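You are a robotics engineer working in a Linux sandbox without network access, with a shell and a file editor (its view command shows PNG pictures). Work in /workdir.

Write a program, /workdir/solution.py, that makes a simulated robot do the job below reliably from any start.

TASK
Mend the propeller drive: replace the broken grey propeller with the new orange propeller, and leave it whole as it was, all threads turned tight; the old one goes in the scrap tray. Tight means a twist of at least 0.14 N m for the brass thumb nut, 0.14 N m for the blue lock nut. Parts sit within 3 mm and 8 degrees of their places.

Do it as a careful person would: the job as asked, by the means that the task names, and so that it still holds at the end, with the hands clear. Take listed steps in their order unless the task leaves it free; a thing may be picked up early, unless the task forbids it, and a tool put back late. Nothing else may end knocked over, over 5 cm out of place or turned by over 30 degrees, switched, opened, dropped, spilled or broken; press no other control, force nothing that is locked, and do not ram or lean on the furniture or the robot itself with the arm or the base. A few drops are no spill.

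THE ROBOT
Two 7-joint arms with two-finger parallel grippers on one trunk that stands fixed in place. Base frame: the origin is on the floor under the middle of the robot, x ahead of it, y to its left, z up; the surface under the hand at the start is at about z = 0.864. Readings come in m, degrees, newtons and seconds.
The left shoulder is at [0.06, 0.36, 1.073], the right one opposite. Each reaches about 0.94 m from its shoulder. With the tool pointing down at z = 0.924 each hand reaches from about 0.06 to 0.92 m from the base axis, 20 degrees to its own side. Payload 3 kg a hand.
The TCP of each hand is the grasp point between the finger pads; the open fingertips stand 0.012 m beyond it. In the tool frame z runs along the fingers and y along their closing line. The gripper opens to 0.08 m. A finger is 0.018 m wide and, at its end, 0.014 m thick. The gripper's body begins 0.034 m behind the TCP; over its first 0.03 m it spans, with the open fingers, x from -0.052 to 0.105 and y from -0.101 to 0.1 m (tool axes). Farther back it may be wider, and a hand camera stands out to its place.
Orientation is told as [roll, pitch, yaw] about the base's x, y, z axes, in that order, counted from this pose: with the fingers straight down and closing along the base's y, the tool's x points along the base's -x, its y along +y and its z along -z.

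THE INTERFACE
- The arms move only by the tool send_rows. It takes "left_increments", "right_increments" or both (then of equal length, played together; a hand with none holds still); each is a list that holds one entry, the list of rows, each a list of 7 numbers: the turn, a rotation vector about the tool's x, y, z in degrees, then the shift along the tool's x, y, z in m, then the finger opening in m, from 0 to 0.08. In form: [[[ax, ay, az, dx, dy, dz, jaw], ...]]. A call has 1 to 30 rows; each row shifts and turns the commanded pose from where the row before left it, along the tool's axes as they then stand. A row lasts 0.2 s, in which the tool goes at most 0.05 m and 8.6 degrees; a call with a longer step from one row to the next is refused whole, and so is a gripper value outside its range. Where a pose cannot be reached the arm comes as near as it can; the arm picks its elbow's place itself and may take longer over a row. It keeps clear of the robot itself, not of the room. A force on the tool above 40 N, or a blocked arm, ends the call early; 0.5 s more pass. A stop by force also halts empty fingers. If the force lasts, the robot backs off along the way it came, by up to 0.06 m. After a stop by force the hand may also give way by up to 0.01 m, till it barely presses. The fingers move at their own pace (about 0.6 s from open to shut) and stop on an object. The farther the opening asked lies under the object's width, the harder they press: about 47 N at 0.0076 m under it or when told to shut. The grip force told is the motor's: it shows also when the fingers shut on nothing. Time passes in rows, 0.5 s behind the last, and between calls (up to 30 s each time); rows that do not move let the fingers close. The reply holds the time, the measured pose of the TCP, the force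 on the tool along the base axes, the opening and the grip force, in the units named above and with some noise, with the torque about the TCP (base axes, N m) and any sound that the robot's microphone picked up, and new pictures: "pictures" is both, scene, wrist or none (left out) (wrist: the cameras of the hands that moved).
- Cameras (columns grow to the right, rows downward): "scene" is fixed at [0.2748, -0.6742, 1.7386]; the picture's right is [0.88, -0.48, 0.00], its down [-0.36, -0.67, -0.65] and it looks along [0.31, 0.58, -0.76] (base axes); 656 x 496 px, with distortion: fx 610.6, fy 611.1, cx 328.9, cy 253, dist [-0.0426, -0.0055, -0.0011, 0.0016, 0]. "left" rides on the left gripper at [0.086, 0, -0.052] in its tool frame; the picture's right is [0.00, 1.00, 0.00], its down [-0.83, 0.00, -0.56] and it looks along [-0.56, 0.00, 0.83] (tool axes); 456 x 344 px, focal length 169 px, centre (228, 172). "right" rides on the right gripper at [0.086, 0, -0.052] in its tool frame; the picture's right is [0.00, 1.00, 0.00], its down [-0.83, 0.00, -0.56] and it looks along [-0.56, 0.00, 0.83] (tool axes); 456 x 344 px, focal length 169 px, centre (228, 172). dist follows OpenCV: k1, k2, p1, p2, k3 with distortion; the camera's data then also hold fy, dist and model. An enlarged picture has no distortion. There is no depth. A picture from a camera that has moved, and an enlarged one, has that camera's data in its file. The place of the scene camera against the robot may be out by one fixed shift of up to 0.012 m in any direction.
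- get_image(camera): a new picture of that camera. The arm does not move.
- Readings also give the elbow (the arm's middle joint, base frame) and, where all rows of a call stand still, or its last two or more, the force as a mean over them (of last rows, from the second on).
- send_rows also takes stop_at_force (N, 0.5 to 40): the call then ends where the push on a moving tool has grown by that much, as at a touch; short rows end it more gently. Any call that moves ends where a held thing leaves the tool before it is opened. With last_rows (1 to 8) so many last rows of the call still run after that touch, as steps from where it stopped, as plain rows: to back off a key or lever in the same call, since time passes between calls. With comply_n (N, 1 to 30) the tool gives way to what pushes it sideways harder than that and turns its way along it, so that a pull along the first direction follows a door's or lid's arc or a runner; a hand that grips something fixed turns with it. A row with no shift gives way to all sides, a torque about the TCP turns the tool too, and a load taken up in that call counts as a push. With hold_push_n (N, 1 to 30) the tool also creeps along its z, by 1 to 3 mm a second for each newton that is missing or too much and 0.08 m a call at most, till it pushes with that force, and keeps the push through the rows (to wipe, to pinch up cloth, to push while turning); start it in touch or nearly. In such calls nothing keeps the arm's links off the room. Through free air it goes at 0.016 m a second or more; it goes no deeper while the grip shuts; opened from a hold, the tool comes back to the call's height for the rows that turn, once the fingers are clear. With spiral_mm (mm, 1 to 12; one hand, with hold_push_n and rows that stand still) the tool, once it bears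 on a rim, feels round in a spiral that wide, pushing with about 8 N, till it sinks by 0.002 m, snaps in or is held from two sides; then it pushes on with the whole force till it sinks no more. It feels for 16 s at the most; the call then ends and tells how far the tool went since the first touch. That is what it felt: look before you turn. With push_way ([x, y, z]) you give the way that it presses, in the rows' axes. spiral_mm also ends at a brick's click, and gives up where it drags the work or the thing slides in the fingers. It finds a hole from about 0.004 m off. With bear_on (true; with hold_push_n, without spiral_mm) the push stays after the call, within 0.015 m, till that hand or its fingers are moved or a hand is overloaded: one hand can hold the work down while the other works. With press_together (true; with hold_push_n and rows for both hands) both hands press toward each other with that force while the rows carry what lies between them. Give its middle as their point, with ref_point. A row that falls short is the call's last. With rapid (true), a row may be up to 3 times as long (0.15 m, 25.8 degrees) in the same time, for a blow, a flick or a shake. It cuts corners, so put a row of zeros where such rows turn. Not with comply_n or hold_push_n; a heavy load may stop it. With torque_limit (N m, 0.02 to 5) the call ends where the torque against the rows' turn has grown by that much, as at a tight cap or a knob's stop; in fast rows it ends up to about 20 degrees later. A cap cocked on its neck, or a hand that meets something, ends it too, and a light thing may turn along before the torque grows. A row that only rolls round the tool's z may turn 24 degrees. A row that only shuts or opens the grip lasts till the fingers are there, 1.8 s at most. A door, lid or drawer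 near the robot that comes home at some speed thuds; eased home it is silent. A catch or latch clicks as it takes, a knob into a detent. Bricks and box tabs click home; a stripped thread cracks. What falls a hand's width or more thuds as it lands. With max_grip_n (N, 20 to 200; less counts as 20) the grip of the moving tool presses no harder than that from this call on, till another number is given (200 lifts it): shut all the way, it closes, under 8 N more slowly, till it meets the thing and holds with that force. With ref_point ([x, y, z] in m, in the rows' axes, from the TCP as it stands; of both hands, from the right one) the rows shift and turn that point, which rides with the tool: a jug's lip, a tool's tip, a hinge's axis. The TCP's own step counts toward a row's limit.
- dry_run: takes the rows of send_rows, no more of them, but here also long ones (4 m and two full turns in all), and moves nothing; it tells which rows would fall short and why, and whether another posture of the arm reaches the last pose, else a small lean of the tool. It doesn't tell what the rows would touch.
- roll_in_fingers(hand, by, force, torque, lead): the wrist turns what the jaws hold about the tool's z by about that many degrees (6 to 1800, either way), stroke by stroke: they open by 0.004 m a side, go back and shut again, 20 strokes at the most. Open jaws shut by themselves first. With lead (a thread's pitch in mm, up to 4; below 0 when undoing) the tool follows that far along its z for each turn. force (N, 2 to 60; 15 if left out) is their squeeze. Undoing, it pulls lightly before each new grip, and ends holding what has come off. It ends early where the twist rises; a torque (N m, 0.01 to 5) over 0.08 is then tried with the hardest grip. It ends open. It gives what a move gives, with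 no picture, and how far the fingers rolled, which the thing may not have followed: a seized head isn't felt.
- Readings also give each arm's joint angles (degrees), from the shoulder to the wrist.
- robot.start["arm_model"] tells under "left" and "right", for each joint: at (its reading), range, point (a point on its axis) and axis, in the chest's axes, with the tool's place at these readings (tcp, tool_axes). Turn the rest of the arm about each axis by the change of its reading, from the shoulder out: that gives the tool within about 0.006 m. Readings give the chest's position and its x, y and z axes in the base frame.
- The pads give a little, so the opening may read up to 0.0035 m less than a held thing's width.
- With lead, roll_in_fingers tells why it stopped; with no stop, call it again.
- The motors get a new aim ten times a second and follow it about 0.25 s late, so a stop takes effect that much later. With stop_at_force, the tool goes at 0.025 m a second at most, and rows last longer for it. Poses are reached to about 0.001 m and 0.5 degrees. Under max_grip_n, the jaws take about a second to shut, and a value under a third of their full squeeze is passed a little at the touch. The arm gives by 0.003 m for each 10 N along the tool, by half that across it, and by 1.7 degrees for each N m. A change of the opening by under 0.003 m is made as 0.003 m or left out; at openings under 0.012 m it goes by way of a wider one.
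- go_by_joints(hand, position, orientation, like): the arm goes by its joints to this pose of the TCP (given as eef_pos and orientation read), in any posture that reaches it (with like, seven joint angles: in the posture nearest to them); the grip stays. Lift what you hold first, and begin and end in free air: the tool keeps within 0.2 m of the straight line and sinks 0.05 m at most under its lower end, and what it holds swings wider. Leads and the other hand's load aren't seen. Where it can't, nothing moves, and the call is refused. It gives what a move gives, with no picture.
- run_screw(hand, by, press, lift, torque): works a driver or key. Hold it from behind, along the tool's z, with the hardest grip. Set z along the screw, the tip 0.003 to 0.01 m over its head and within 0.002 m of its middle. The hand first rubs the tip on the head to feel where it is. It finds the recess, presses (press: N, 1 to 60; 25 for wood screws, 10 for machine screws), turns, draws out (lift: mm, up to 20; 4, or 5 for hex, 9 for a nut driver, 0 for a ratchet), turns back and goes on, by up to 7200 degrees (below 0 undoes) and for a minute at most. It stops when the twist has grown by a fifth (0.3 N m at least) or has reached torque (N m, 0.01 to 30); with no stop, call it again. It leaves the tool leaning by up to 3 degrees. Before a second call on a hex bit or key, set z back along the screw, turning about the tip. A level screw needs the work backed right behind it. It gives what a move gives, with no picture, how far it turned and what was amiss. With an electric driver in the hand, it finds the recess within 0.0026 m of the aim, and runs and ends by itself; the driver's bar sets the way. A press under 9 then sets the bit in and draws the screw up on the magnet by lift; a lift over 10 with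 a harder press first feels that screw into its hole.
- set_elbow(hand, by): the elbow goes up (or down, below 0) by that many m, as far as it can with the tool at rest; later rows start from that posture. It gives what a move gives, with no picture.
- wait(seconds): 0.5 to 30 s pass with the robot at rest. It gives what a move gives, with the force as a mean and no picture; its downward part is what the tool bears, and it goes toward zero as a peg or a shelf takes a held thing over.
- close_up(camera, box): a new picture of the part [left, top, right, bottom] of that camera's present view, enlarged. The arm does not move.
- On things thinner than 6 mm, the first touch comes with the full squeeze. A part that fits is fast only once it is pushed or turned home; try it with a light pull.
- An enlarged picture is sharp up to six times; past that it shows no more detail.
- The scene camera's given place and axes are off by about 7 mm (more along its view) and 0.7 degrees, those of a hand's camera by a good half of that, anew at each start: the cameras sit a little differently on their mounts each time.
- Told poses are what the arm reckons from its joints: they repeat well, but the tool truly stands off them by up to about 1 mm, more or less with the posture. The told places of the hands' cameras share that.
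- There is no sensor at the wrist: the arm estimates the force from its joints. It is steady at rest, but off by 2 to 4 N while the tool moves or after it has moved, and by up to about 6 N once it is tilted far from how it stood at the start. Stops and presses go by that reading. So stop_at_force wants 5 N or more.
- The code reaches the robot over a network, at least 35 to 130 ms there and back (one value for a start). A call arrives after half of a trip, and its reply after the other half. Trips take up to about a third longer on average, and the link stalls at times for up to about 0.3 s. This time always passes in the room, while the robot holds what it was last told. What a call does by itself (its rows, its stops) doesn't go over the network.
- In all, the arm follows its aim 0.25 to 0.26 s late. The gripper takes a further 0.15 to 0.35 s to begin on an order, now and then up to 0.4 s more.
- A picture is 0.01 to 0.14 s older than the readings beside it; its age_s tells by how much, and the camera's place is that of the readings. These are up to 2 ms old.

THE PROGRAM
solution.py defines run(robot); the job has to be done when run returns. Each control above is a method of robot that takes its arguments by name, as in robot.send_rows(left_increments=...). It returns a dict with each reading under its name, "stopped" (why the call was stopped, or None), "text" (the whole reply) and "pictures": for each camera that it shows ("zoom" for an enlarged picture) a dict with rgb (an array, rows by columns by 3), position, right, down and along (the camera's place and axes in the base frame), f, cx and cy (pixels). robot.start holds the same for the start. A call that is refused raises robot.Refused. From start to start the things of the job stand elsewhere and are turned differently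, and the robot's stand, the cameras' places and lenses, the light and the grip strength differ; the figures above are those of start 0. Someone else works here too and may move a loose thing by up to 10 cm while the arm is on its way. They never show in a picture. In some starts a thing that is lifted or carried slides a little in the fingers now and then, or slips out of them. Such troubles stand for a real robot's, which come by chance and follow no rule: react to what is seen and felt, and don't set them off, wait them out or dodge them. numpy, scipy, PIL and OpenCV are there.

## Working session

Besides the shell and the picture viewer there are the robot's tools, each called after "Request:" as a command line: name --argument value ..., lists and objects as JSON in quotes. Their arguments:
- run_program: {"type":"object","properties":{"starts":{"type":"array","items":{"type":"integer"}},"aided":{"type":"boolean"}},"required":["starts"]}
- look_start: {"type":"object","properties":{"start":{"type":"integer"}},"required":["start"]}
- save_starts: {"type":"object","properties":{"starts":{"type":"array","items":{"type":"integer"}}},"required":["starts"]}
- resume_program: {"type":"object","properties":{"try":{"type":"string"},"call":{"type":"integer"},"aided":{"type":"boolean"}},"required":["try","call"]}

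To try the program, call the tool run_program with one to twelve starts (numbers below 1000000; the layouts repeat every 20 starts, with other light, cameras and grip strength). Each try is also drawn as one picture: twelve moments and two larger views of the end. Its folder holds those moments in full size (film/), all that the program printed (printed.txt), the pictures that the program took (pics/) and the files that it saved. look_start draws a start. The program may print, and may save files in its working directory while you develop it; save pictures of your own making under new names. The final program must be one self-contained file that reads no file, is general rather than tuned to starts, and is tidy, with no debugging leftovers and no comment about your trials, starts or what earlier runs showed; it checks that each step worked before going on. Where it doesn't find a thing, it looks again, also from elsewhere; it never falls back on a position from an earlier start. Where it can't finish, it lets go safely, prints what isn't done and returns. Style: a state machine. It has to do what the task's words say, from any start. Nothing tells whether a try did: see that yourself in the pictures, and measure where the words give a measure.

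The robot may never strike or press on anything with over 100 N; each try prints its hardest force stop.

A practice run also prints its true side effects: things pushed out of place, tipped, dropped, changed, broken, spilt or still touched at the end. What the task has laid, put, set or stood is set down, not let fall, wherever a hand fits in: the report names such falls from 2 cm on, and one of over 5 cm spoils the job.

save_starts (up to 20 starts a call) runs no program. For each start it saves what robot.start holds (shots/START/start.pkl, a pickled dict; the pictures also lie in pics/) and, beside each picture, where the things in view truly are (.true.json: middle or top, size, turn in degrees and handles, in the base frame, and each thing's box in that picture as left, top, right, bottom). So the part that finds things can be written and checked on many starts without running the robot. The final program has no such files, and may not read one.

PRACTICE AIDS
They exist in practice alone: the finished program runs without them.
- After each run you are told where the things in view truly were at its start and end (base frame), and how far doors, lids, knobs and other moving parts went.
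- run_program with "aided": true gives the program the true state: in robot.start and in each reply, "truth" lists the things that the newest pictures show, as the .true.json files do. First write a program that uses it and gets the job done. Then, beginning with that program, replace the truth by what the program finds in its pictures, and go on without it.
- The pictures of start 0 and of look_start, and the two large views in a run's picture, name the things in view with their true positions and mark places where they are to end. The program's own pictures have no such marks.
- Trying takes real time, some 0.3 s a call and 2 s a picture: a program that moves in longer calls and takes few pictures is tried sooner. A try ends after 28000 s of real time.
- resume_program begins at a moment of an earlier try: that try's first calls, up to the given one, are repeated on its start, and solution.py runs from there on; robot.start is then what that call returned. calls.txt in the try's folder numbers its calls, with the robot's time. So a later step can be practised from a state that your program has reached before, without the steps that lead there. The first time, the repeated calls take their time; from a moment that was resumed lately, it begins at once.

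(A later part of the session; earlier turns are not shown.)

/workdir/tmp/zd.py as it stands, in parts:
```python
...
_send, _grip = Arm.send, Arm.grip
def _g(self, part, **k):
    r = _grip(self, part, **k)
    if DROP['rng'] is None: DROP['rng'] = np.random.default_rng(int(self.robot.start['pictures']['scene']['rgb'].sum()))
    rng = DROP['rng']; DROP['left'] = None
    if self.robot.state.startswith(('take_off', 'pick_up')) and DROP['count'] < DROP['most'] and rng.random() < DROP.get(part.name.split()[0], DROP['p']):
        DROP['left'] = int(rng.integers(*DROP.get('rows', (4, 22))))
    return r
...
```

Request:
run_program --starts '[0,1,2,3,4,5,6,7,8,9,10,11]' --aided true

```text
start 0: the program crashed; ended at 153 s after 95 calls; force stops 0; side effects: spinner cone is still touched; picture: runs/039_start0/film.png
truly, at the start (base frame, m): new orange propeller middle [0.63, -0.28, 0.89], turned -90.0 degrees; spinner cone middle [0.675, 0.02, 1.013], turned -90.0 degrees; broken grey propeller middle [0.675, 0.038, 0.982], turned -90.0 degrees; scrap tray top [0.645, 0.36, 0.868], turned -90.0 degrees; propeller leaflet middle [0.784, -0.334, 0.997], turned -93.0 degrees; scrap tray middle [0.645, 0.36, 0.875], turned -90.0 degrees
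truly, at the end (base frame, m): new orange propeller middle [0.63, -0.28, 0.89], turned -90.0 degrees; propeller washer middle [0.675, 0.02, 0.991], turned -90.0 degrees; brass thumb nut middle [0.675, 0.02, 0.999], turned -90.0 degrees; blue lock nut middle [0.675, 0.02, 1.01], turned -90.0 degrees; spinner cone middle [0.664, 0.661, 0.901], turned -91.0 degrees; broken grey propeller middle [0.675, 0.038, 0.982], turned -90.0 degrees; scrap tray top [0.645, 0.36, 0.868], turned -90.0 degrees; vice jaw middle [0.53, 0.817, 0.751], slid to 0.0 (shut 0.0, open 0.08); upper left workbench drawer middle [0.732, 0.45, 0.72], slid to 0.0 (shut 0.0, open 0.3); scrap tray middle [0.645, 0.36, 0.875], turned -90.0 degrees; vice handle middle [0.537, 0.819, 0.612], turned to 0.0 degrees (shut 0.0, open 7200.0); lower left workbench drawer middle [0.732, 0.45, 0.626], slid to 0.0 (shut 0.0, open 0.3); propeller leaflet middle [0.784, -0.334, 0.997], turned -93.0 degrees; box lid middle [0.757, 0.602, 0.508], turned -90.0 degrees
truly, parts that move: upper right workbench drawer slides from 0 (shut) to 300 (open) mm: 0 at the start, 0 to 0 on the way, 0 at the end; lower right workbench drawer slides from 0 (shut) to 300 (open) mm: 0 at the start, 0 to 0 on the way, 0 at the end; vice jaw slides from 0 (shut) to 80 (open) mm: 0 at the start, 0 to 0 on the way, 0 at the end; upper left workbench drawer slides from 0 (shut) to 300 (open) mm: 0 at the start, 0 to 0 on the way, 0 at the end; lower left workbench drawer slides from 0 (shut) to 300 (open) mm: 0 at the start, 0 to 0 on the way, 0 at the end; vice handle turns from 0 (shut) to 7200 (open) degrees: 0 at the start, 0 to 0 on the way, 0 at the end
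TAKE_OFF: the spinner cone slipped out of the fingers
TAKE_OFF: the spinner cone slipped out of the fingers
TAKE_OFF: the spinner cone slipped out of the fingers
Traceback (most recent call last):
  File "solution.py", line 1668, in run
    try: job.run()
         ~~~~~~~^^
  File "solution.py", line 733, in run
    state = getattr(self, state.name.lower())()
  File "solution.py", line 1563, in g
    try: return f(self)
                ~^^^^^^
  File "solution.py", line 857, in pick_up
    part.lying |= not arm.grip(part, part.lying or part in self.propellers, force)
                      ~~~~~~~~^^^^^^^^^^^^^^^^^^^^^^^^^^^^^^^^^^^^^^^^^^^^^^^^^^^^
TypeError: _g() takes 2 positional arguments but 4 were given

start 1: the program crashed; ended at 66 s after 42 calls; force stops 0; side effects: spinner cone is still touched; picture: runs/039_start1/film.png
truly, at the start (base frame, m): new orange propeller middle [0.63, -0.28, 0.89], turned -90.0 degrees; spinner cone middle [0.675, 0.02, 1.013], turned -90.0 degrees; broken grey propeller middle [0.675, 0.038, 0.982], turned -90.0 degrees; scrap tray top [0.645, 0.36, 0.868], turned -90.0 degrees
truly, at the end (base frame, m): new orange propeller middle [0.63, -0.28, 0.89], turned -90.0 degrees; propeller washer middle [0.675, 0.02, 0.991], turned -90.0 degrees; brass thumb nut middle [0.675, 0.02, 0.999], turned -90.0 degrees; blue lock nut middle [0.675, 0.02, 1.01], turned -90.0 degrees; spinner cone middle [0.665, 0.661, 0.901], turned -90.0 degrees; broken grey propeller middle [0.675, 0.038, 0.982], turned -90.0 degrees; scrap tray top [0.645, 0.36, 0.868], turned -90.0 degrees; vice jaw middle [0.53, 0.817, 0.751], slid to 0.0 (shut 0.0, open 0.08); upper left workbench drawer middle [0.732, 0.45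, 0.72], slid to 0.0 (shut 0.0, open 0.3); scrap tray middle [0.645, 0.36, 0.875], turned -90.0 degrees; lower left workbench drawer middle [0.732, 0.45, 0.626], slid to 0.0 (shut 0.0, open 0.3); vice handle middle [0.537, 0.819, 0.612], turned to 0.0 degrees (shut 0.0, open 7200.0); propeller leaflet middle [0.807, -0.302, 0.997], turned -93.0 degrees; box lid middle [0.757, 0.602, 0.508], turned -90.0 degrees
truly, parts that move: upper right workbench drawer slides from 0 (shut) to 300 (open) mm: 0 at the start, 0 to 0 on the way, 0 at the end; lower right workbench drawer slides from 0 (shut) to 300 (open) mm: 0 at the start, 0 to 0 on the way, 0 at the end; vice jaw slides from 0 (shut) to 80 (open) mm: 0 at the start, 0 to 0 on the way, 0 at the end; upper left workbench drawer slides from 0 (shut) to 300 (open) mm: 0 at the start, 0 to 0 on the way, 0 at the end; lower left workbench drawer slides from 0 (shut) to 300 (open) mm: 0 at the start, 0 to 0 on the way, 0 at the end; vice handle turns from 0 (shut) to 7200 (open) degrees: 0 at the start, 0 to 0 on the way, 0 at the end
Traceback (most recent call last):
  File "solution.py", line 1668, in run
    try: job.run()
         ~~~~~~~^^
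  File "solution.py", line 733, in run
    state = getattr(self, state.name.lower())()
  File "solution.py", line 1563, in g
    try: return f(self)
                ~^^^^^^
  File "solution.py", line 857, in pick_up
    part.lying |= not arm.grip(part, part.lying or part in self.propellers, force)
                      ~~~~~~~~^^^^^^^^^^^^^^^^^^^^^^^^^^^^^^^^^^^^^^^^^^^^^^^^^^^^
TypeError: _g() takes 2 positional arguments but 4 were given

start 2: the program crashed; ended at 64 s after 42 calls; force stops 0; side effects: spinner cone is still touched; picture: runs/039_start2/film.png
truly, at the start (base frame, m): new orange propeller middle [0.63, -0.28, 0.89], turned -90.0 degrees; spinner cone middle [0.675, 0.02, 1.013], turned -90.0 degrees; broken grey propeller middle [0.675, 0.038, 0.982], turned -90.0 degrees; scrap tray top [0.645, 0.36, 0.868], turned -90.0 degrees
truly, at the end (base frame, m): new orange propeller middle [0.63, -0.28, 0.89], turned -90.0 degrees; propeller washer middle [0.675, 0.02, 0.991], turned -90.0 degrees; brass thumb nut middle [0.675, 0.02, 0.999], turned -90.0 degrees; blue lock nut middle [0.675, 0.02, 1.01], turned -90.0 degrees; spinner cone middle [0.665, 0.66, 0.901], turned -89.0 degrees; broken grey propeller middle [0.675, 0.038, 0.982], turned -90.0 degrees; scrap tray top [0.645, 0.36, 0.868], turned -90.0 degrees; vice jaw middle [0.53, 0.817, 0.751], slid to 0.0 (shut 0.0, open 0.08); upper left workbench drawer middle [0.732, 0.45, 0.72], slid to 0.0 (shut 0.0, open 0.3); scrap tray middle [0.645, 0.36, 0.875], turned -90.0 degrees; lower left workbench drawer middle [0.732, 0.45, 0.626], slid to 0.0 (shut 0.0, open 0.3); vice handle middle [0.537, 0.819, 0.612], turned to 0.0 degrees (shut 0.0, open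 7200.0); propeller leaflet middle [0.795, -0.328, 0.997], turned -90.0 degrees; box lid middle [0.757, 0.602, 0.508], turned -90.0 degrees; balsa sheet middle [0.99, 0.35, 0.866], turned -91.0 degrees
truly, parts that move: upper right workbench drawer slides from 0 (shut) to 300 (open) mm: 0 at the start, 0 to 0 on the way, 0 at the end; lower right workbench drawer slides from 0 (shut) to 300 (open) mm: 0 at the start, 0 to 0 on the way, 0 at the end; vice jaw slides from 0 (shut) to 80 (open) mm: 0 at the start, 0 to 0 on the way, 0 at the end; upper left workbench drawer slides from 0 (shut) to 300 (open) mm: 0 at the start, 0 to 0 on the way, 0 at the end; lower left workbench drawer slides from 0 (shut) to 300 (open) mm: 0 at the start, 0 to 0 on the way, 0 at the end; vice handle turns from 0 (shut) to 7200 (open) degrees: 0 at the start, 0 to 0 on the way, 0 at the end
Traceback (most recent call last):
  File "solution.py", line 1668, in run
    try: job.run()
         ~~~~~~~^^
  File "solution.py", line 733, in run
    state = getattr(self, state.name.lower())()
  File "solution.py", line 1563, in g
    try: return f(self)
                ~^^^^^^
  File "solution.py", line 857, in pick_up
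    part.lying |= not arm.grip(part, part.lying or part in self.propellers, force)
                      ~~~~~~~~^^^^^^^^^^^^^^^^^^^^^^^^^^^^^^^^^^^^^^^^^^^^^^^^^^^^
TypeError: _g() takes 2 positional arguments but 4 were given

start 3: the program crashed; ended at 67 s after 43 calls; force stops 0; side effects: spinner cone is still touched; picture: runs/039_start3/film.png
truly, at the start (base frame, m): new orange propeller middle [0.63, -0.28, 0.89], turned -90.0 degrees; spinner cone middle [0.675, 0.02, 1.013], turned -90.0 degrees; broken grey propeller middle [0.675, 0.038, 0.982], turned -90.0 degrees; scrap tray top [0.645, 0.36, 0.868], turned -90.0 degrees; propeller leaflet middle [0.799, -0.313, 0.997], turned -85.0 degrees; scrap tray middle [0.645, 0.36, 0.875], turned -90.0 degrees
truly, at the end (base frame, m): new orange propeller middle [0.63, -0.28, 0.89], turned -90.0 degrees; propeller washer middle [0.675, 0.02, 0.991], turned -90.0 degrees; brass thumb nut middle [0.675, 0.02, 0.999], turned -90.0 degrees; blue lock nut middle [0.675, 0.02, 1.01], turned -90.0 degrees; spinner cone middle [0.664, 0.66, 0.901], turned -90.0 degrees; broken grey propeller middle [0.675, 0.038, 0.982], turned -90.0 degrees; scrap tray top [0.645, 0.36, 0.868], turned -90.0 degrees; vice jaw middle [0.53, 0.817, 0.751], slid to 0.0 (shut 0.0, open 0.08); upper left workbench drawer middle [0.732, 0.45, 0.72], slid to 0.0 (shut 0.0, open 0.3); scrap tray middle [0.645, 0.36, 0.875], turned -90.0 degrees; lower left workbench drawer middle [0.732, 0.45, 0.626], slid to 0.0 (shut 0.0, open 0.3); vice handle middle [0.537, 0.819, 0.612], turned to 0.0 degrees (shut 0.0, open 7200.0); propeller leaflet middle [0.799, -0.313, 0.997], turned -85.0 degrees; box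 lid middle [0.757, 0.602, 0.508], turned -90.0 degrees
truly, parts that move: upper right workbench drawer slides from 0 (shut) to 300 (open) mm: 0 at the start, 0 to 0 on the way, 0 at the end; lower right workbench drawer slides from 0 (shut) to 300 (open) mm: 0 at the start, 0 to 0 on the way, 0 at the end; vice jaw slides from 0 (shut) to 80 (open) mm: 0 at the start, 0 to 0 on the way, 0 at the end; upper left workbench drawer slides from 0 (shut) to 300 (open) mm: 0 at the start, 0 to 0 on the way, 0 at the end; lower left workbench drawer slides from 0 (shut) to 300 (open) mm: 0 at the start, 0 to 0 on the way, 0 at the end; vice handle turns from 0 (shut) to 7200 (open) degrees: 0 at the start, 0 to 0 on the way, 0 at the end
Traceback (most recent call last):
  File "solution.py", line 1668, in run
    try: job.run()
         ~~~~~~~^^
  File "solution.py", line 733, in run
    state = getattr(self, state.name.lower())()
  File "solution.py", line 1563, in g
    try: return f(self)
                ~^^^^^^
  File "solution.py", line 857, in pick_up
    part.lying |= not arm.grip(part, part.lying or part in self.propellers, force)
                      ~~~~~~~~^^^^^^^^^^^^^^^^^^^^^^^^^^^^^^^^^^^^^^^^^^^^^^^^^^^^
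TypeError: _g() takes 2 positional arguments but 4 were given

start 4: the program crashed; ended at 64 s after 43 calls; force stops 0; side effects: spinner cone is still touched; picture: runs/039_start4/film.png
truly, at the start (base frame, m): new orange propeller middle [0.63, -0.28, 0.89], turned -90.0 degrees; spinner cone middle [0.675, 0.02, 1.013], turned -90.0 degrees; broken grey propeller middle [0.675, 0.039, 0.982], turned -90.0 degrees; scrap tray top [0.645, 0.36, 0.868], turned -90.0 degrees; propeller leaflet middle [0.785, -0.324, 0.997], turned -85.0 degrees; scrap tray middle [0.645, 0.36, 0.875], turned -90.0 degrees
truly, at the end (base frame, m): new orange propeller middle [0.63, -0.28, 0.89], turned -90.0 degrees; propeller washer middle [0.675, 0.02, 0.991], turned -90.0 degrees; brass thumb nut middle [0.675, 0.02, 0.999], turned -90.0 degrees; blue lock nut middle [0.675, 0.02, 1.01], turned -90.0 degrees; spinner cone middle [0.665, 0.659, 0.901], turned -90.0 degrees; broken grey propeller middle [0.675, 0.039, 0.982], turned -90.0 degrees; scrap tray top [0.645, 0.36, 0.868], turned -90.0 degrees; vice jaw middle [0.529, 0.817, 0.751], slid to 0.0 (shut 0.0, open 0.08); upper left workbench drawer middle [0.732, 0.45, 0.72], slid to 0.0 (shut 0.0, open 0.3); scrap tray middle [0.645, 0.36, 0.875], turned -90.0 degrees; lower left workbench drawer middle [0.732, 0.45, 0.626], slid to 0.0 (shut 0.0, open 0.3); vice handle middle [0.536, 0.82, 0.612], turned to 0.0 degrees (shut 0.0, open 7200.0); propeller leaflet middle [0.785, -0.324, 0.997], turned -85.0 degrees; box lid middle [0.757, 0.602, 0.508], turned -90.0 degrees; balsa sheet middle [0.99, 0.35, 0.866], turned -91.0 degrees
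truly, parts that move: upper right workbench drawer slides from 0 (shut) to 300 (open) mm: 0 at the start, 0 to 0 on the way, 0 at the end; lower right workbench drawer slides from 0 (shut) to 300 (open) mm: 0 at the start, 0 to 0 on the way, 0 at the end; vice jaw slides from 0 (shut) to 80 (open) mm: 0 at the start, 0 to 0 on the way, 0 at the end; upper left workbench drawer slides from 0 (shut) to 300 (open) mm: 0 at the start, 0 to 0 on the way, 0 at the end; lower left workbench drawer slides from 0 (shut) to 300 (open) mm: 0 at the start, 0 to 0 on the way, 0 at the end; vice handle turns from 0 (shut) to 7200 (open) degrees: 0 at the start, 0 to 0 on the way, 0 at the end
Traceback (most recent call last):
  File "solution.py", line 1668, in run
    try: job.run()
         ~~~~~~~^^
  File "solution.py", line 733, in run
    state = getattr(self, state.name.lower())()
  File "solution.py", line 1563, in g
    try: return f(self)
                ~^^^^^^
  File "solution.py", line 857, in pick_up
    part.lying |= not arm.grip(part, part.lying or part in self.propellers, force)
                      ~~~~~~~~^^^^^^^^^^^^^^^^^^^^^^^^^^^^^^^^^^^^^^^^^^^^^^^^^^^^
TypeError: _g() takes 2 positional arguments but 4 were given

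start 5: the program crashed; ended at 69 s after 42 calls; force stops 0; side effects: none; picture: runs/039_start5/film.png
truly, at the start (base frame, m): new orange propeller middle [0.63, -0.33, 0.89], turned -90.0 degrees; spinner cone middle [0.675, -0.03, 1.013], turned -90.0 degrees; broken grey propeller middle [0.675, -0.011, 0.982], turned -90.0 degrees; scrap tray top [0.645, 0.31, 0.868], turned -90.0 degrees; scrap tray middle [0.645, 0.31, 0.875], turned -90.0 degrees; propeller leaflet middle [0.794, -0.389, 0.997], turned -85.0 degrees
truly, at the end (base frame, m): new orange propeller middle [0.63, -0.33, 0.89], turned -90.0 degrees; propeller washer middle [0.675, -0.03, 0.991], turned -90.0 degrees; brass thumb nut middle [0.675, -0.03, 0.999], turned -90.0 degrees; blue lock nut middle [0.675, -0.03, 1.01], turned -90.0 degrees; spinner cone middle [0.666, 0.612, 0.901], turned -90.0 degrees; broken grey propeller middle [0.675, -0.011, 0.982], turned -90.0 degrees; scrap tray top [0.645, 0.31, 0.868], turned -90.0 degrees; vice jaw middle [0.529, 0.767, 0.751], slid to 0.0 (shut 0.0, open 0.08); upper left workbench drawer middle [0.732, 0.4, 0.72], slid to 0.0 (shut 0.0, open 0.3); scrap tray middle [0.645, 0.31, 0.875], turned -90.0 degrees; lower left workbench drawer middle [0.732, 0.4, 0.626], slid to 0.0 (shut 0.0, open 0.3); vice handle middle [0.536, 0.77, 0.612], turned to 0.0 degrees (shut 0.0, open 7200.0); propeller leaflet middle [0.794, -0.389, 0.997], turned -85.0 degrees; box lid middle [0.757, 0.552, 0.508], turned -90.0 degrees
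truly, parts that move: upper right workbench drawer slides from 0 (shut) to 300 (open) mm: 0 at the start, 0 to 0 on the way, 0 at the end; lower right workbench drawer slides from 0 (shut) to 300 (open) mm: 0 at the start, 0 to 0 on the way, 0 at the end; vice jaw slides from 0 (shut) to 80 (open) mm: 0 at the start, 0 to 0 on the way, 0 at the end; upper left workbench drawer slides from 0 (shut) to 300 (open) mm: 0 at the start, 0 to 0 on the way, 0 at the end; lower left workbench drawer slides from 0 (shut) to 300 (open) mm: 0 at the start, 0 to 0 on the way, 0 at the end; vice handle turns from 0 (shut) to 7200 (open) degrees: 0 at the start, 0 to 0 on the way, 0 at the end
Traceback (most recent call last):
  File "solution.py", line 1668, in run
    try: job.run()
         ~~~~~~~^^
  File "solution.py", line 733, in run
    state = getattr(self, state.name.lower())()
  File "solution.py", line 1563, in g
    try: return f(self)
                ~^^^^^^
  File "solution.py", line 857, in pick_up
    part.lying |= not arm.grip(part, part.lying or part in self.propellers, force)
                      ~~~~~~~~^^^^^^^^^^^^^^^^^^^^^^^^^^^^^^^^^^^^^^^^^^^^^^^^^^^^
TypeError: _g() takes 2 positional arguments but 4 were given

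start 6: the program crashed; ended at 414 s after 260 calls; force stops 0; side effects: none; picture: runs/039_start6/film.png
truly, at the start (base frame, m): new orange propeller middle [0.63, -0.28, 0.89], turned -90.0 degrees; spinner cone middle [0.675, 0.02, 1.013], turned -90.0 degrees; broken grey propeller middle [0.675, 0.039, 0.982], turned -90.0 degrees; scrap tray top [0.645, 0.36, 0.868], turned -90.0 degrees
truly, at the end (base frame, m): new orange propeller middle [0.63, -0.28, 0.89], turned -90.0 degrees; propeller washer middle [0.672, 0.564, 0.866], turned -90.0 degrees; brass thumb nut middle [0.759, 0.372, 0.869], turned 53.0 degrees; blue lock nut middle [0.752, 0.459, 0.869], turned 52.0 degrees; spinner cone middle [0.746, 0.144, 0.889], turned -45.0 degrees; broken grey propeller middle [0.644, 0.373, 0.874], turned -87.0 degrees; scrap tray top [0.645, 0.36, 0.868], turned -90.0 degrees; scrap tray middle [0.645, 0.36, 0.875], turned -90.0 degrees; balsa sheet middle [0.966, 0.32, 0.872], turned -88.0 degrees; balsa sheet middle [0.978, 0.335, 0.869], turned -90.0 degrees; upper right workbench drawer middle [0.732, -0.118, 0.72], slid to 0.0 (shut 0.0, open 0.3); balsa sheet middle [0.99, 0.35, 0.866], turned -91.0 degrees; upper left workbench drawer middle [0.732, 0.45, 0.72], slid to 0.0 (shut 0.0, open 0.3); lower right workbench drawer middle [0.732, -0.118, 0.626], slid to 0.0 (shut 0.0, open 0.3); box lid middle [0.757, 0.186, 0.508], turned -90.0 degrees; lower left workbench drawer middle [0.732, 0.45, 0.626], slid to 0.0 (shut 0.0, open 0.3)
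truly, parts that move: upper right workbench drawer slides from 0 (shut) to 300 (open) mm: 0 at the start, 0 to 0 on the way, 0 at the end; lower right workbench drawer slides from 0 (shut) to 300 (open) mm: 0 at the start, 0 to 0 on the way, 0 at the end; upper left workbench drawer slides from 0 (shut) to 300 (open) mm: 0 at the start, 0 to 0 on the way, 0 at the end; lower left workbench drawer slides from 0 (shut) to 300 (open) mm: 0 at the start, 0 to 0 on the way, 0 at the end; vice jaw slides from 0 (shut) to 80 (open) mm: 0 at the start, 0 to 0 on the way, 0 at the end; vice handle turns from 0 (shut) to 7200 (open) degrees: 0 at the start, 0 to 0 on the way, 0 at the end
TAKE_OFF: the spinner cone slipped out of the fingers
PARK: the spinner cone slipped out of the fingers
The spinner cone lies too near to the propeller: that is taken off first.
PARK: the blue lock nut slipped out of the fingers
Traceback (most recent call last):
  File "solution.py", line 1668, in run
    try: job.run()
         ~~~~~~~^^
  File "solution.py", line 733, in run
    state = getattr(self, state.name.lower())()
  File "solution.py", line 1563, in g
    try: return f(self)
                ~^^^^^^
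  File "solution.py", line 857, in pick_up
    part.lying |= not arm.grip(part, part.lying or part in self.propellers, force)
                      ~~~~~~~~^^^^^^^^^^^^^^^^^^^^^^^^^^^^^^^^^^^^^^^^^^^^^^^^^^^^
TypeError: _g() takes 2 positional arguments but 4 were given

start 7: the program crashed; ended at 241 s after 148 calls; force stops 0; side effects: none; picture: runs/039_start7/film.png
truly, at the start (base frame, m): new orange propeller middle [0.63, -0.28, 0.89], turned -90.0 degrees; spinner cone middle [0.675, 0.02, 1.013], turned -90.0 degrees; broken grey propeller middle [0.675, 0.038, 0.982], turned -90.0 degrees; scrap tray top [0.645, 0.36, 0.868], turned -90.0 degrees; scrap tray middle [0.645, 0.36, 0.875], turned -90.0 degrees; propeller leaflet middle [0.793, -0.307, 0.997], turned -83.0 degrees
truly, at the end (base frame, m): new orange propeller middle [0.63, -0.28, 0.89], turned -90.0 degrees; propeller washer middle [0.675, 0.02, 0.991], turned -90.0 degrees; brass thumb nut middle [0.675, 0.02, 0.999], turned -90.0 degrees; blue lock nut middle [0.772, 0.18, 0.869], turned 53.0 degrees; spinner cone middle [0.845, 0.107, 0.889], turned 97.0 degrees; broken grey propeller middle [0.676, 0.038, 0.982], turned -94.0 degrees; scrap tray top [0.645, 0.36, 0.868], turned -90.0 degrees; scrap tray middle [0.645, 0.36, 0.875], turned -90.0 degrees; balsa sheet middle [0.966, 0.32, 0.872], turned -88.0 degrees; balsa sheet middle [0.978, 0.335, 0.869], turned -90.0 degrees; balsa sheet middle [0.99, 0.35, 0.866], turned -91.0 degrees; upper left workbench drawer middle [0.732, 0.45, 0.72], slid to 0.0 (shut 0.0, open 0.3); upper right workbench drawer middle [0.732, -0.119, 0.72], slid to 0.0 (shut 0.0, open 0.3); box lid middle [0.757, 0.186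, 0.508], turned -90.0 degrees; lower left workbench drawer middle [0.732, 0.45, 0.626], slid to 0.0 (shut 0.0, open 0.3); lower right workbench drawer middle [0.732, -0.119, 0.626], slid to 0.0 (shut 0.0, open 0.3)
truly, parts that move: upper right workbench drawer slides from 0 (shut) to 300 (open) mm: 0 at the start, 0 to 0 on the way, 0 at the end; lower right workbench drawer slides from 0 (shut) to 300 (open) mm: 0 at the start, 0 to 0 on the way, 0 at the end; upper left workbench drawer slides from 0 (shut) to 300 (open) mm: 0 at the start, 0 to 0 on the way, 0 at the end; lower left workbench drawer slides from 0 (shut) to 300 (open) mm: 0 at the start, 0 to 0 on the way, 0 at the end
PARK: the spinner cone slipped out of the fingers
PICK_UP: the left arm was stopped: stopped in row 13 (left hand): the arm was blocked (forearm on something outside); the commanded pose is now the measured one
The spinner cone lies too near to the propeller: that is taken off first.
PARK: the blue lock nut slipped out of the fingers
Traceback (most recent call last):
  File "solution.py", line 1668, in run
    try: job.run()
         ~~~~~~~^^
  File "solution.py", line 733, in run
    state = getattr(self, state.name.lower())()
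  File "solution.py", line 1563, in g
    try: return f(self)
                ~^^^^^^
  File "solution.py", line 857, in pick_up
    part.lying |= not arm.grip(part, part.lying or part in self.propellers, force)
                      ~~~~~~~~^^^^^^^^^^^^^^^^^^^^^^^^^^^^^^^^^^^^^^^^^^^^^^^^^^^^
TypeError: _g() takes 2 positional arguments but 4 were given

start 8: the program crashed; ended at 92 s after 59 calls; force stops 0; side effects: spinner cone is still touched; picture: runs/039_start8/film.png
truly, at the start (base frame, m): new orange propeller middle [0.63, -0.28, 0.89], turned -90.0 degrees; spinner cone middle [0.675, 0.02, 1.013], turned -90.0 degrees; broken grey propeller middle [0.675, 0.039, 0.982], turned -90.0 degrees; scrap tray top [0.645, 0.36, 0.868], turned -90.0 degrees
truly, at the end (base frame, m): new orange propeller middle [0.63, -0.28, 0.89], turned -90.0 degrees; propeller washer middle [0.675, 0.02, 0.991], turned -90.0 degrees; brass thumb nut middle [0.675, 0.02, 0.999], turned -90.0 degrees; blue lock nut middle [0.675, 0.02, 1.01], turned -90.0 degrees; spinner cone middle [0.666, 0.661, 0.901], turned -91.0 degrees; broken grey propeller middle [0.675, 0.039, 0.982], turned -90.0 degrees; scrap tray top [0.645, 0.36, 0.868], turned -90.0 degrees; vice jaw middle [0.529, 0.817, 0.751], slid to 0.0 (shut 0.0, open 0.08); upper left workbench drawer middle [0.732, 0.45, 0.72], slid to 0.0 (shut 0.0, open 0.3); scrap tray middle [0.645, 0.36, 0.875], turned -90.0 degrees; lower left workbench drawer middle [0.732, 0.45, 0.626], slid to 0.0 (shut 0.0, open 0.3); vice handle middle [0.536, 0.82, 0.612], turned to 0.0 degrees (shut 0.0, open 7200.0); box lid middle [0.757, 0.602, 0.508], turned -90.0 degrees; propeller leaflet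 middle [0.814, -0.3, 0.997], turned -89.0 degrees; balsa sheet middle [0.99, 0.35, 0.866], turned -91.0 degrees
truly, parts that move: upper right workbench drawer slides from 0 (shut) to 300 (open) mm: 0 at the start, 0 to 0 on the way, 0 at the end; lower right workbench drawer slides from 0 (shut) to 300 (open) mm: 0 at the start, 0 to 0 on the way, 0 at the end; vice jaw slides from 0 (shut) to 80 (open) mm: 0 at the start, 0 to 0 on the way, 0 at the end; upper left workbench drawer slides from 0 (shut) to 300 (open) mm: 0 at the start, 0 to 0 on the way, 0 at the end; lower left workbench drawer slides from 0 (shut) to 300 (open) mm: 0 at the start, 0 to 0 on the way, 0 at the end; vice handle turns from 0 (shut) to 7200 (open) degrees: 0 at the start, 0 to 0 on the way, 0 at the end
PARK: the spinner cone slipped out of the fingers
Traceback (most recent call last):
  File "solution.py", line 1668, in run
    try: job.run()
         ~~~~~~~^^
  File "solution.py", line 733, in run
    state = getattr(self, state.name.lower())()
  File "solution.py", line 1563, in g
    try: return f(self)
                ~^^^^^^
  File "solution.py", line 857, in pick_up
    part.lying |= not arm.grip(part, part.lying or part in self.propellers, force)
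                      ~~~~~~~~^^^^^^^^^^^^^^^^^^^^^^^^^^^^^^^^^^^^^^^^^^^^^^^^^^^^
TypeError: _g() takes 2 positional arguments but 4 were given

start 9: the program ran to its end; ended at 216 s after 243 calls; force stops 0; side effects: none; picture: runs/039_start9/film.png
truly, at the start (base frame, m): new orange propeller middle [0.63, -0.28, 0.89], turned -90.0 degrees; spinner cone middle [0.675, 0.02, 1.013], turned -90.0 degrees; broken grey propeller middle [0.675, 0.038, 0.982], turned -90.0 degrees; scrap tray top [0.645, 0.36, 0.868], turned -90.0 degrees; scrap tray middle [0.645, 0.36, 0.875], turned -90.0 degrees; propeller leaflet middle [0.791, -0.315, 0.997], turned -84.0 degrees
truly, at the end (base frame, m): new orange propeller middle [0.63, -0.28, 0.89], turned -90.0 degrees; propeller washer middle [0.675, 0.02, 0.991], turned -90.0 degrees; brass thumb nut middle [0.675, 0.02, 0.999], turned -90.0 degrees; blue lock nut middle [0.675, 0.02, 1.01], turned -90.0 degrees; spinner cone middle [0.745, 0.16, 0.901], turned -90.0 degrees; broken grey propeller middle [0.675, 0.038, 0.982], turned -90.0 degrees; scrap tray top [0.645, 0.36, 0.868], turned -90.0 degrees; scrap tray middle [0.645, 0.36, 0.875], turned -90.0 degrees; propeller leaflet middle [0.791, -0.315, 0.997], turned -84.0 degrees
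truly, parts that move: upper right workbench drawer slides from 0 (shut) to 300 (open) mm: 0 at the start, 0 to 0 on the way, 0 at the end; lower right workbench drawer slides from 0 (shut) to 300 (open) mm: 0 at the start, 0 to 0 on the way, 0 at the end; upper left workbench drawer slides from 0 (shut) to 300 (open) mm: 0 at the start, 0 to 0 on the way, 0 at the end
PARK: the spinner cone slipped out of the fingers
PICK_UP: the spinner cone is not found from close by
PICK_UP: the spinner cone is not found from close by
PICK_UP: the spinner cone is not found from close by
PICK_UP: the spinner cone is not found from close by
PICK_UP: the spinner cone is not found from close by
PICK_UP: the spinner cone is not found from close by
PICK_UP: the spinner cone is not found from close by
PICK_UP: the spinner cone is not found from close by
Not done: take off the spinner cone; fit the spinner cone; take off the spinner cone; fit the spinner cone

start 10: the program ran to its end; ended at 337 s after 283 calls; force stops 0; side effects: none; picture: runs/039_start10/film.png
truly, at the start (base frame, m): new orange propeller middle [0.63, -0.28, 0.89], turned -90.0 degrees; spinner cone middle [0.675, 0.02, 1.013], turned -90.0 degrees; broken grey propeller middle [0.675, 0.039, 0.982], turned -90.0 degrees; scrap tray top [0.645, 0.36, 0.868], turned -90.0 degrees; scrap tray middle [0.645, 0.36, 0.875], turned -90.0 degrees
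truly, at the end (base frame, m): new orange propeller middle [0.63, -0.28, 0.89], turned -90.0 degrees; propeller washer middle [0.675, 0.02, 0.991], turned -90.0 degrees; brass thumb nut middle [0.675, 0.02, 0.999], turned -90.0 degrees; blue lock nut middle [0.675, 0.02, 1.01], turned -90.0 degrees; spinner cone middle [0.726, 0.125, 0.901], turned -88.0 degrees; broken grey propeller middle [0.675, 0.039, 0.982], turned -90.0 degrees; scrap tray top [0.645, 0.36, 0.868], turned -90.0 degrees; scrap tray middle [0.645, 0.36, 0.875], turned -90.0 degrees; propeller leaflet middle [0.808, -0.35, 0.997], turned -95.0 degrees
truly, parts that move: upper right workbench drawer slides from 0 (shut) to 300 (open) mm: 0 at the start, 0 to 0 on the way, 0 at the end; lower right workbench drawer slides from 0 (shut) to 300 (open) mm: 0 at the start, 0 to 0 on the way, 0 at the end
PARK: the spinner cone slipped out of the fingers
PICK_UP: the spinner cone is not found from close by
PICK_UP: the spinner cone is not found from close by
PICK_UP: the spinner cone is not found from close by
PICK_UP: the spinner cone is not found from close by
PICK_UP: the spinner cone is not found from close by
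PICK_UP: the spinner cone is not found from close by
PICK_UP: the spinner cone is not found from close by
PICK_UP: the spinner cone is not found from close by
Not done: take off the spinner cone; fit the spinner cone; take off the spinner cone; fit the spinner cone

start 11: the program crashed; ended at 64 s after 42 calls; force stops 0; side effects: none; picture: runs/039_start11/film.png
truly, at the start (base frame, m): new orange propeller middle [0.63, -0.28, 0.89], turned -90.0 degrees; spinner cone middle [0.675, 0.02, 1.013], turned -90.0 degrees; broken grey propeller middle [0.675, 0.039, 0.982], turned -90.0 degrees; scrap tray top [0.645, 0.36, 0.868], turned -90.0 degrees; propeller leaflet middle [0.801, -0.314, 0.997], turned -98.0 degrees; scrap tray middle [0.645, 0.36, 0.875], turned -90.0 degrees
truly, at the end (base frame, m): new orange propeller middle [0.63, -0.28, 0.89], turned -90.0 degrees; brass thumb nut middle [0.675, 0.02, 0.999], turned -90.0 degrees; blue lock nut middle [0.675, 0.02, 1.01], turned -90.0 degrees; spinner cone middle [0.664, 0.66, 0.901], turned -90.0 degrees; broken grey propeller middle [0.675, 0.039, 0.982], turned -90.0 degrees; scrap tray top [0.645, 0.36, 0.868], turned -90.0 degrees; vice jaw middle [0.529, 0.817, 0.751], slid to 0.0 (shut 0.0, open 0.08); upper left workbench drawer middle [0.732, 0.45, 0.72], slid to 0.0 (shut 0.0, open 0.3); scrap tray middle [0.645, 0.36, 0.875], turned -90.0 degrees; lower left workbench drawer middle [0.732, 0.45, 0.626], slid to 0.0 (shut 0.0, open 0.3); vice handle middle [0.536, 0.82, 0.612], turned to 0.0 degrees (shut 0.0, open 7200.0); propeller leaflet middle [0.801, -0.314, 0.997], turned -98.0 degrees; box lid middle [0.757, 0.602, 0.508], turned -90.0 degrees
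truly, parts that move: upper right workbench drawer slides from 0 (shut) to 300 (open) mm: 0 at the start, 0 to 0 on the way, 0 at the end; lower right workbench drawer slides from 0 (shut) to 300 (open) mm: 0 at the start, 0 to 0 on the way, 0 at the end; vice jaw slides from 0 (shut) to 80 (open) mm: 0 at the start, 0 to 0 on the way, 0 at the end; upper left workbench drawer slides from 0 (shut) to 300 (open) mm: 0 at the start, 0 to 0 on the way, 0 at the end; lower left workbench drawer slides from 0 (shut) to 300 (open) mm: 0 at the start, 0 to 0 on the way, 0 at the end; vice handle turns from 0 (shut) to 7200 (open) degrees: 0 at the start, 0 to 0 on the way, 0 at the end
Traceback (most recent call last):
  File "solution.py", line 1668, in run
    try: job.run()
         ~~~~~~~^^
  File "solution.py", line 733, in run
    state = getattr(self, state.name.lower())()
  File "solution.py", line 1563, in g
    try: return f(self)
                ~^^^^^^
  File "solution.py", line 857, in pick_up
    part.lying |= not arm.grip(part, part.lying or part in self.propellers, force)
                      ~~~~~~~~^^^^^^^^^^^^^^^^^^^^^^^^^^^^^^^^^^^^^^^^^^^^^^^^^^^^
TypeError: _g() takes 2 positional arguments but 4 were given
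```

```bash
cd /workdir && sed -i 's/def _g(self, part, \*\*k):/def _g(self, part, *a, **k):/; s/r = _grip(self, part, \*\*k)/r = _grip(self, part, *a, **k)/' src/z_cone.py src/z_drop.py tmp/zd.py && for s in 9 10; do echo == $s; sed -n '/STATE search/,$p' runs/039_start$s/log.txt | cut -c1-130 | head -40; done
```

```text
== 9
STATE search spinner cone call 36
  #37 t54 send l n6 p[0.6903, 0.1803, 1.1438] o[-0.1, 0.2, -0.1] F[0.3, -0.4, -0.4] w0.0800 g0 J6/18/12/84/-4/79/18  
  #38 close_up left p008_search_spinner
        TRUE washer [0.675, 0.02, 0.991] -90.0 0
        TRUE brass [0.675, 0.02, 0.999] -90.0 0
        TRUE blue [0.675, 0.02, 1.01] -90.0 0
     LOCATE CONE_SHAPE [0.7457 0.16   0.864 ] ang 0.0 col 0.86 edge 0.70
  #39 close_up left p009_search_spinner
     LOCATE CONE_SHAPE [0.7455 0.1604 0.8616] ang 0.0 col 0.48 edge 0.93
     LOCATE CONE_SHAPE [0.7454 0.1605 0.8616] ang 0.0 col 0.81 edge 0.92
STATE pick_up spinner cone call 39
  #40 t55 send l n2 p[0.7446, 0.1598, 1.08] o[-0.2, 0.2, -0.1] F[-0.1, -0.7, 0.2] w0.0800 g0 J8/31/11/73/-6/76/19  
  #41 close_up left p010_pick_up_spinner
     LOCATE CONE_SHAPE [0.7453 0.1615 0.8621] ang 0.0 col 0.48 edge 0.98
     LOCATE CONE_SHAPE [0.7452 0.1615 0.8621] ang 0.0 col 0.89 edge 0.98
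     SLOT -227.3 0.49
  #42 t56 send l n2 p[0.7453, 0.1594, 1.0803] o[-0.2, 0.1, -47.9] F[-1.6, -0.4, -0.8] w0.0800 g0 J4/32/18/73/-10/77/-27  
  #43 t57 send l n1 p[0.7453, 0.1613, 1.0804] o[-0.2, 0.1, -47.3] F[-0.9, -0.6, 0.3] w0.0800 g0 J4/32/18/73/-9/76/-26  
  #44 close_up left p011_pick_up_spinner
     LOCATE CONE_SHAPE [0.7452 0.1606 0.8638] ang 0.0 col 0.48 edge 0.85
     LOCATE CONE_SHAPE [0.7452 0.1606 0.8638] ang 0.0 col 0.68 edge 0.85
     SLOT 90.9 0.83
  #45 t58 send l n2 p[0.7455, 0.1611, 1.0805] o[-0.1, 0.2, -89.5] F[-0.6, -0.1, 0.3] w0.0800 g0 J-0/33/23/73/-13/77/-67  
  #46 t59 send l n1 p[0.7446, 0.16, 1.0801] o[-0.1, 0.2, -89.0] F[0.0, 0.4, -0.1] w0.0800 g0 J-0/33/23/73/-13/77/-66  
  #47 close_up left p012_pick_up_spinner
     LOCATE CONE_SHAPE [0.7454 0.1607 0.8638] ang 0.0 col 0.48 edge 0.83
     LOCATE CONE_SHAPE [0.7454 0.1607 0.8638] ang 0.0 col 0.74 edge 0.82
     SLOT 136.5 0.52
  #48 t61 send l n2 p[0.7455, 0.1609, 1.0796] o[0.0, -0.1, -43.0] F[-0.2, 0.3, -0.6] w0.0800 g0 J3/32/19/73/-10/76/-22  
  #49 t61 send l n1 p[0.7454, 0.1604, 1.0799] o[0.0, -0.1, -43.6] F[-0.3, 0.2, 0.1] w0.0800 g0 J3/32/19/73/-10/76/-22  
  #50 close_up left p013_pick_up_spinner
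     LOCATE CONE_SHAPE [0.7454 0.1604 0.8632] ang 0.0 col 0.48 edge 0.90
     LOCATE CONE_SHAPE [0.7454 0.1606 0.8634] ang 0.0 col 0.74 edge 0.89
     SLOT 91.6 0.83
  #51 t63 send l n2 p[0.746, 0.1601, 1.0804] o[0.1, -0.1, -88.8] F[0.2, -0.1, 0.2] w0.0800 g0 J-1/33/25/73/-14/77/-66  
  #52 t64 send l n1 p[0.7455, 0.1597, 1.0801] o[0.1, -0.1, -88.4] F[-0.3, -0.2, 0.5] w0.0800 g0 J-1/33/25/73/-14/77/-65  
  #53 close_up left p014_pick_up_spinner
     LOCATE CONE_SHAPE [0.7452 0.1607 0.8638] ang 0.0 col 0.48 edge 0.82
     LOCATE CONE_SHAPE [0.7452 0.1608 0.864 ] ang 0.0 col 0.72 edge 0.82
     SLOT 140.5 0.47
== 10
STATE search spinner cone call 37
  #38 t62 send l n5 p[0.6753, 0.0201, 1.1436] o[0.1, 0.0, -90.3] F[-1.3, -0.3, -0.4] w0.0796 g0 J13/30/24/68/-12/84/-56  
  #39 t64 send l n4 p[0.6751, 0.0204, 1.1449] o[-0.1, 0.0, 0.5] F[-1.3, -1.2, 0.4] w0.0796 g0 J21/29/11/67/-5/84/32  
  #40 t65 send l n3 p[0.6895, 0.1211, 1.1436] o[-0.2, 0.1, 0.0] F[-1.4, -1.4, 0.7] w0.0796 g0 J14/22/9/79/-3/80/22  
  #41 close_up left p008_search_spinner
        TRUE washer [0.675, 0.02, 0.991] -90.0 0
        TRUE brass [0.675, 0.02, 0.999] -90.0 0
        TRUE blue [0.675, 0.02, 1.01] -90.0 0
     LOCATE CONE_SHAPE [0.7271 0.1248 0.864 ] ang 0.0 col 0.75 edge 0.60
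  #42 close_up left p009_search_spinner
     LOCATE CONE_SHAPE [0.7298 0.1246 0.858 ] ang 0.0 col 0.48 edge 0.64
     LOCATE CONE_SHAPE [0.7268 0.1244 0.864 ] ang 0.0 col 0.78 edge 0.71
     LYING [0.7212 0.1151 0.864 ] ang 263.8 col 0.84 edge 0.35 -> True False
STATE pick_up spinner cone call 42
  #43 t69 send l n2 p[0.7269, 0.1243, 1.0805] o[-0.1, 0.1, 0.0] F[0.1, -1.1, 1.2] w0.0796 g0 J14/30/8/76/-4/75/22  
  #44 close_up left p010_pick_up_spinner
     LOCATE CONE_SHAPE [0.726  0.1252 0.8652] ang 0.0 col 0.48 edge 0.62
     LOCATE CONE_SHAPE [0.7262 0.1251 0.8648] ang 0.0 col 0.64 edge 0.60
     LYING [0.7285 0.1268 0.864 ] ang 181.4 col 0.76 edge 0.34 -> True False
     SLOT 140.6 0.56
  #45 t73 send l n2 p[0.7262, 0.1237, 1.081] o[0.1, 0.0, -39.8] F[-1.3, -1.5, 0.9] w0.0796 g0 J10/30/14/76/-7/75/-17  
  #46 t74 send l n1 p[0.7257, 0.1246, 1.0814] o[0.1, 0.0, -39.4] F[-1.6, -0.9, 0.5] w0.0796 g0 J10/30/14/76/-7/75/-16  
  #47 close_up left p011_pick_up_spinner
     LOCATE CONE_SHAPE [0.7261 0.1251 0.8646] ang 0.0 col 0.48 edge 0.85
     LOCATE CONE_SHAPE [0.7261 0.1251 0.8646] ang 0.0 col 0.58 edge 0.85
     SLOT 93.2 0.73
  #48 t75 send l n2 p[0.7259, 0.1249, 1.0811] o[0.1, 0.0, -87.1] F[-0.1, -1.3, -1.7] w0.0796 g0 J5/30/20/76/-10/75/-62  
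  #49 t76 send l n1 p[0.7258, 0.1247, 1.0814] o[0.1, -0.1, -86.6] F[0.0, -1.0, -1.5] w0.0796 g0 J5/30/20/76/-10/75/-62  
  #50 close_up left p012_pick_up_spinner
     LOCATE CONE_SHAPE [0.7259 0.1246 0.8644] ang 0.0 col 0.48 edge 0.79
     LOCATE CONE_SHAPE [0.7259 0.1248 0.865 ] ang 0.0 col 0.67 edge 0.79
     SLOT 130.0 0.49
  #51 t77 send l n2 p[0.7259, 0.1251, 1.0817] o[0.0, -0.1, -49.6] F[-1.0, -1.7, 1.2] w0.0796 g0 J9/30/15/76/-7/75/-26  
  #52 t78 send l n1 p[0.7259, 0.125, 1.0815] o[0.0, -0.1, -50.1] F[-1.1, -1.8, 1.5] w0.0796 g0 J9/30/15/76/-8/75/-27  
  #53 close_up left p013_pick_up_spinner
     LOCATE CONE_SHAPE [0.7259 0.125  0.8646] ang 0.0 col 0.48 edge 0.82
     LOCATE CONE_SHAPE [0.7259 0.125  0.8646] ang 0.0 col 0.50 edge 0.83
     SLOT 93.3 0.69
  #54 t79 send l n2 p[0.7258, 0.1246, 1.0815] o[0.2, 0.0, -87.2] F[-1.3, -1.8, 1.3] w0.0796 g0 J5/30/20/76/-10/75/-62  
  #55 t80 send l n1 p[0.7258, 0.1246, 1.0815] o[0.2, 0.0, -86.8] F[-1.3, -1.6, 1.5] w0.0796 g0 J5/30/20/76/-10/75/-62  
```

```bash
cd /workdir && sed -n '/STATE search/,$p' runs/039_start7/log.txt | cut -c1-210 | head -50
```

```text
STATE search spinner cone call 37
  #38 t59 send l n5 p[0.6753, 0.0194, 1.1436] o[0.0, -0.1, -90.8] F[-0.7, 0.8, -0.8] w0.0797 g0 J14/30/22/67/-11/84/-57  
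  #39 t60 send l n4 p[0.6748, 0.0186, 1.1433] o[-0.2, 0.0, 0.5] F[-2.2, -0.2, 1.1] w0.0797 g0 J23/29/9/68/-4/84/32  
  #40 t61 send l n3 p[0.6896, 0.1226, 1.144] o[-0.4, -0.1, -0.2] F[-1.0, -0.5, 1.3] w0.0797 g0 J15/21/7/79/-2/80/22  
  #41 close_up left p008_search_spinner
        TRUE washer [0.675, 0.02, 0.991] -90.0 0
        TRUE brass [0.675, 0.02, 0.999] -90.0 0
        TRUE blue [0.675, 0.02, 1.01] -90.0 0
     LOCATE CONE_SHAPE [0.8552 0.1022 0.864 ] ang 0.0 col 0.88 edge 0.32
  #42 close_up left p009_search_spinner
     LOCATE CONE_SHAPE [0.8838 0.1025 0.8357] ang 0.0 col 0.48 edge 0.39
     LOCATE CONE_SHAPE [0.8442 0.1108 0.8749] ang 0.0 col 0.92 edge 0.35
     LYING [0.8527 0.104  0.864 ] ang 169.6 col 0.86 edge 0.81 -> True True
STATE pick_up spinner cone call 42
  #43 t66 send l n7 p[0.6899, 0.1228, 1.1438] o[-0.1, 0.1, -154.7] F[-2.0, -0.4, 0.5] w0.0797 g0 J1/23/26/78/-10/80/-128  
  #44 t68 send l n3 p[0.7872, 0.1251, 1.0819] o[0.0, 0.0, -154.1] F[-1.2, -0.2, 2.6] w0.0797 g0 J8/49/22/45/-16/88/-131  
  #45 close_up left p010_pick_up_spinner
     LOCATE CONE_SHAPE [0.8485 0.099  0.8495] ang 0.0 col 0.48 edge 0.38
     LOCATE CONE_SHAPE [0.8483 0.0993 0.8507] ang 0.0 col 0.71 edge 0.37
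     LYING [0.8531 0.1032 0.864 ] ang 168.5 col 0.68 edge 0.61 -> True True
     POSTURE [0.853 0.103 0.899] [-12. -32.] room -0.005
  #46 t72 send l n6 p[0.7872, 0.1254, 1.0817] o[-0.1, -0.1, -11.1] F[-2.0, -0.7, 0.0] w0.0797 g0 J17/47/3/46/-2/87/7  
  #47 t74 send l n5 p[0.8216, 0.1099, 1.0819] o[0.0, -31.9, -11.5] F[-2.1, 1.4, 1.3] w0.0797 g0 J18/32/0/84/-7/34/12  
  #48 t80 send l n27 p[0.822, 0.11, 0.9492] o[0.0, -31.9, -11.5] F[0.9, 1.0, 2.0] w0.0797 g0 J19/41/-1/88/-9/19/14 {'stop_at_force': 5} 
  #49 t83 send l n13 p[0.8547, 0.104, 0.9147] o[-0.3, -33.0, -11.2] F[-1.2, 0.5, 2.5] w0.0797 g0 J18/50/-1/78/-8/20/14 {'stop_at_force': 5} ['the left forearm leant on something, up to 47 N', 'hardest press of 
        TRUE old [0.677, 0.038, 0.982] -94.0 1
SETBACK the left arm was stopped: stopped in row 13 (left hand): the arm was blocked (forearm on something outside); the commanded pose is now the measured one
STATE recover spinner cone call 49
  #50 t84 send l n1 p[0.8548, 0.1039, 0.9137] o[-0.2, -32.7, -11.2] F[-1.8, 0.9, 3.0] w0.0797 g0 J18/50/-1/77/-8/20/14  ['the left forearm leant on something, up to 16 N', 'hardest press of base, trunk or arm s
        TRUE old [0.677, 0.038, 0.982] -95.0 1
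  #51 t86 send l n7 p[0.8231, 0.1101, 0.9617] o[-0.2, -32.5, -11.3] F[-0.8, 1.0, 2.5] w0.0797 g0 J19/40/-1/88/-8/20/14  ['the left forearm leant on something, up to 11 N', 'hardest press of base, trunk or arm s
        TRUE old [0.676, 0.038, 0.982] -94.0 0
  #52 t88 send l n4 p[0.8237, 0.1101, 1.0785] o[-0.2, -32.4, -11.3] F[-1.4, 0.3, 3.0] w0.0797 g0 J18/32/0/84/-7/32/12  ['hardest press of base, trunk or arm so far: 46 N', 'stops so far: 1']
  #53 t88 send r n1 p[0.5006, -0.3401, 1.2238] o[-0.2, -0.1, 0.3] F[1.0, -0.4, -0.9] w0.0799 g0 J2/-21/1/119/0/83/2  ['hardest press of base, trunk or arm so far: 46 N', 'stops so far: 1']
  #54 t90 send l n5 p[0.7879, 0.122, 1.0797] o[0.2, 0.3, -11.5] F[-0.1, -0.2, 0.6] w0.0797 g0 J17/49/3/43/-2/88/7  ['hardest press of base, trunk or arm so far: 46 N', 'stops so far: 1']
STATE search spinner cone call 54
  #55 t91 send l n3 p[0.7681, 0.128, 1.1409] o[0.3, 0.4, -11.5] F[-1.1, 0.2, 0.4] w0.0797 g0 J17/45/3/41/-2/95/7  ['hardest press of base, trunk or arm so far: 46 N', 'stops so far: 1']
  #56 t93 send l n2 p[0.6924, 0.1032, 1.1421] o[0.3, 0.4, 0.0] F[-2.7, -0.7, 1.0] w0.0797 g0 J20/24/2/75/-1/82/23  ['hardest press of base, trunk or arm so far: 46 N', 'stops so far: 1']
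  #57 close_up left p011_search_spinner
     LOCATE CONE_SHAPE [0.8555 0.1027 0.864 ] ang 0.0 col 0.88 edge 0.34
  #58 close_up left p012_search_spinner
     LOCATE CONE_SHAPE [0.8727 0.1045 0.8478] ang 0.0 col 0.48 edge 0.39
     LOCATE CONE_SHAPE [0.8825 0.1059 0.8374] ang 0.0 col 0.86 edge 0.46
     LYING [0.8519 0.1035 0.864 ] ang 172.0 col 0.85 edge 0.81 -> True True
STATE pick_up spinner cone call 58
  #59 t98 send l n7 p[0.692, 0.1027, 1.1414] o[-0.4, -0.2, -154.8] F[-2.0, -0.5, -1.2] w0.0797 g0 J5/25/22/75/-10/82/-128  ['hardest press of base, trunk or arm so far: 46 N', 'stops so far: 1']
  #60 t100 send l n3 p[0.7874, 0.1246, 1.0803] o[-0.3, -0.3, -154.3] F[-2.2, 1.5, -0.7] w0.0797 g0 J10/50/19/44/-14/89/-132  ['hardest press of base, trunk or arm so far: 46 N', 'stops so far: 1']
  #61 close_up left p013_pick_up_spinner
     LOCATE CONE_SHAPE [0.8506 0.0969 0.847 ] ang 0.0 col 0.48 edge 0.34
     LOCATE CONE_SHAPE [0.8411 0.0959 0.8254] ang 0.0 col 0.54 edge 0.45
```

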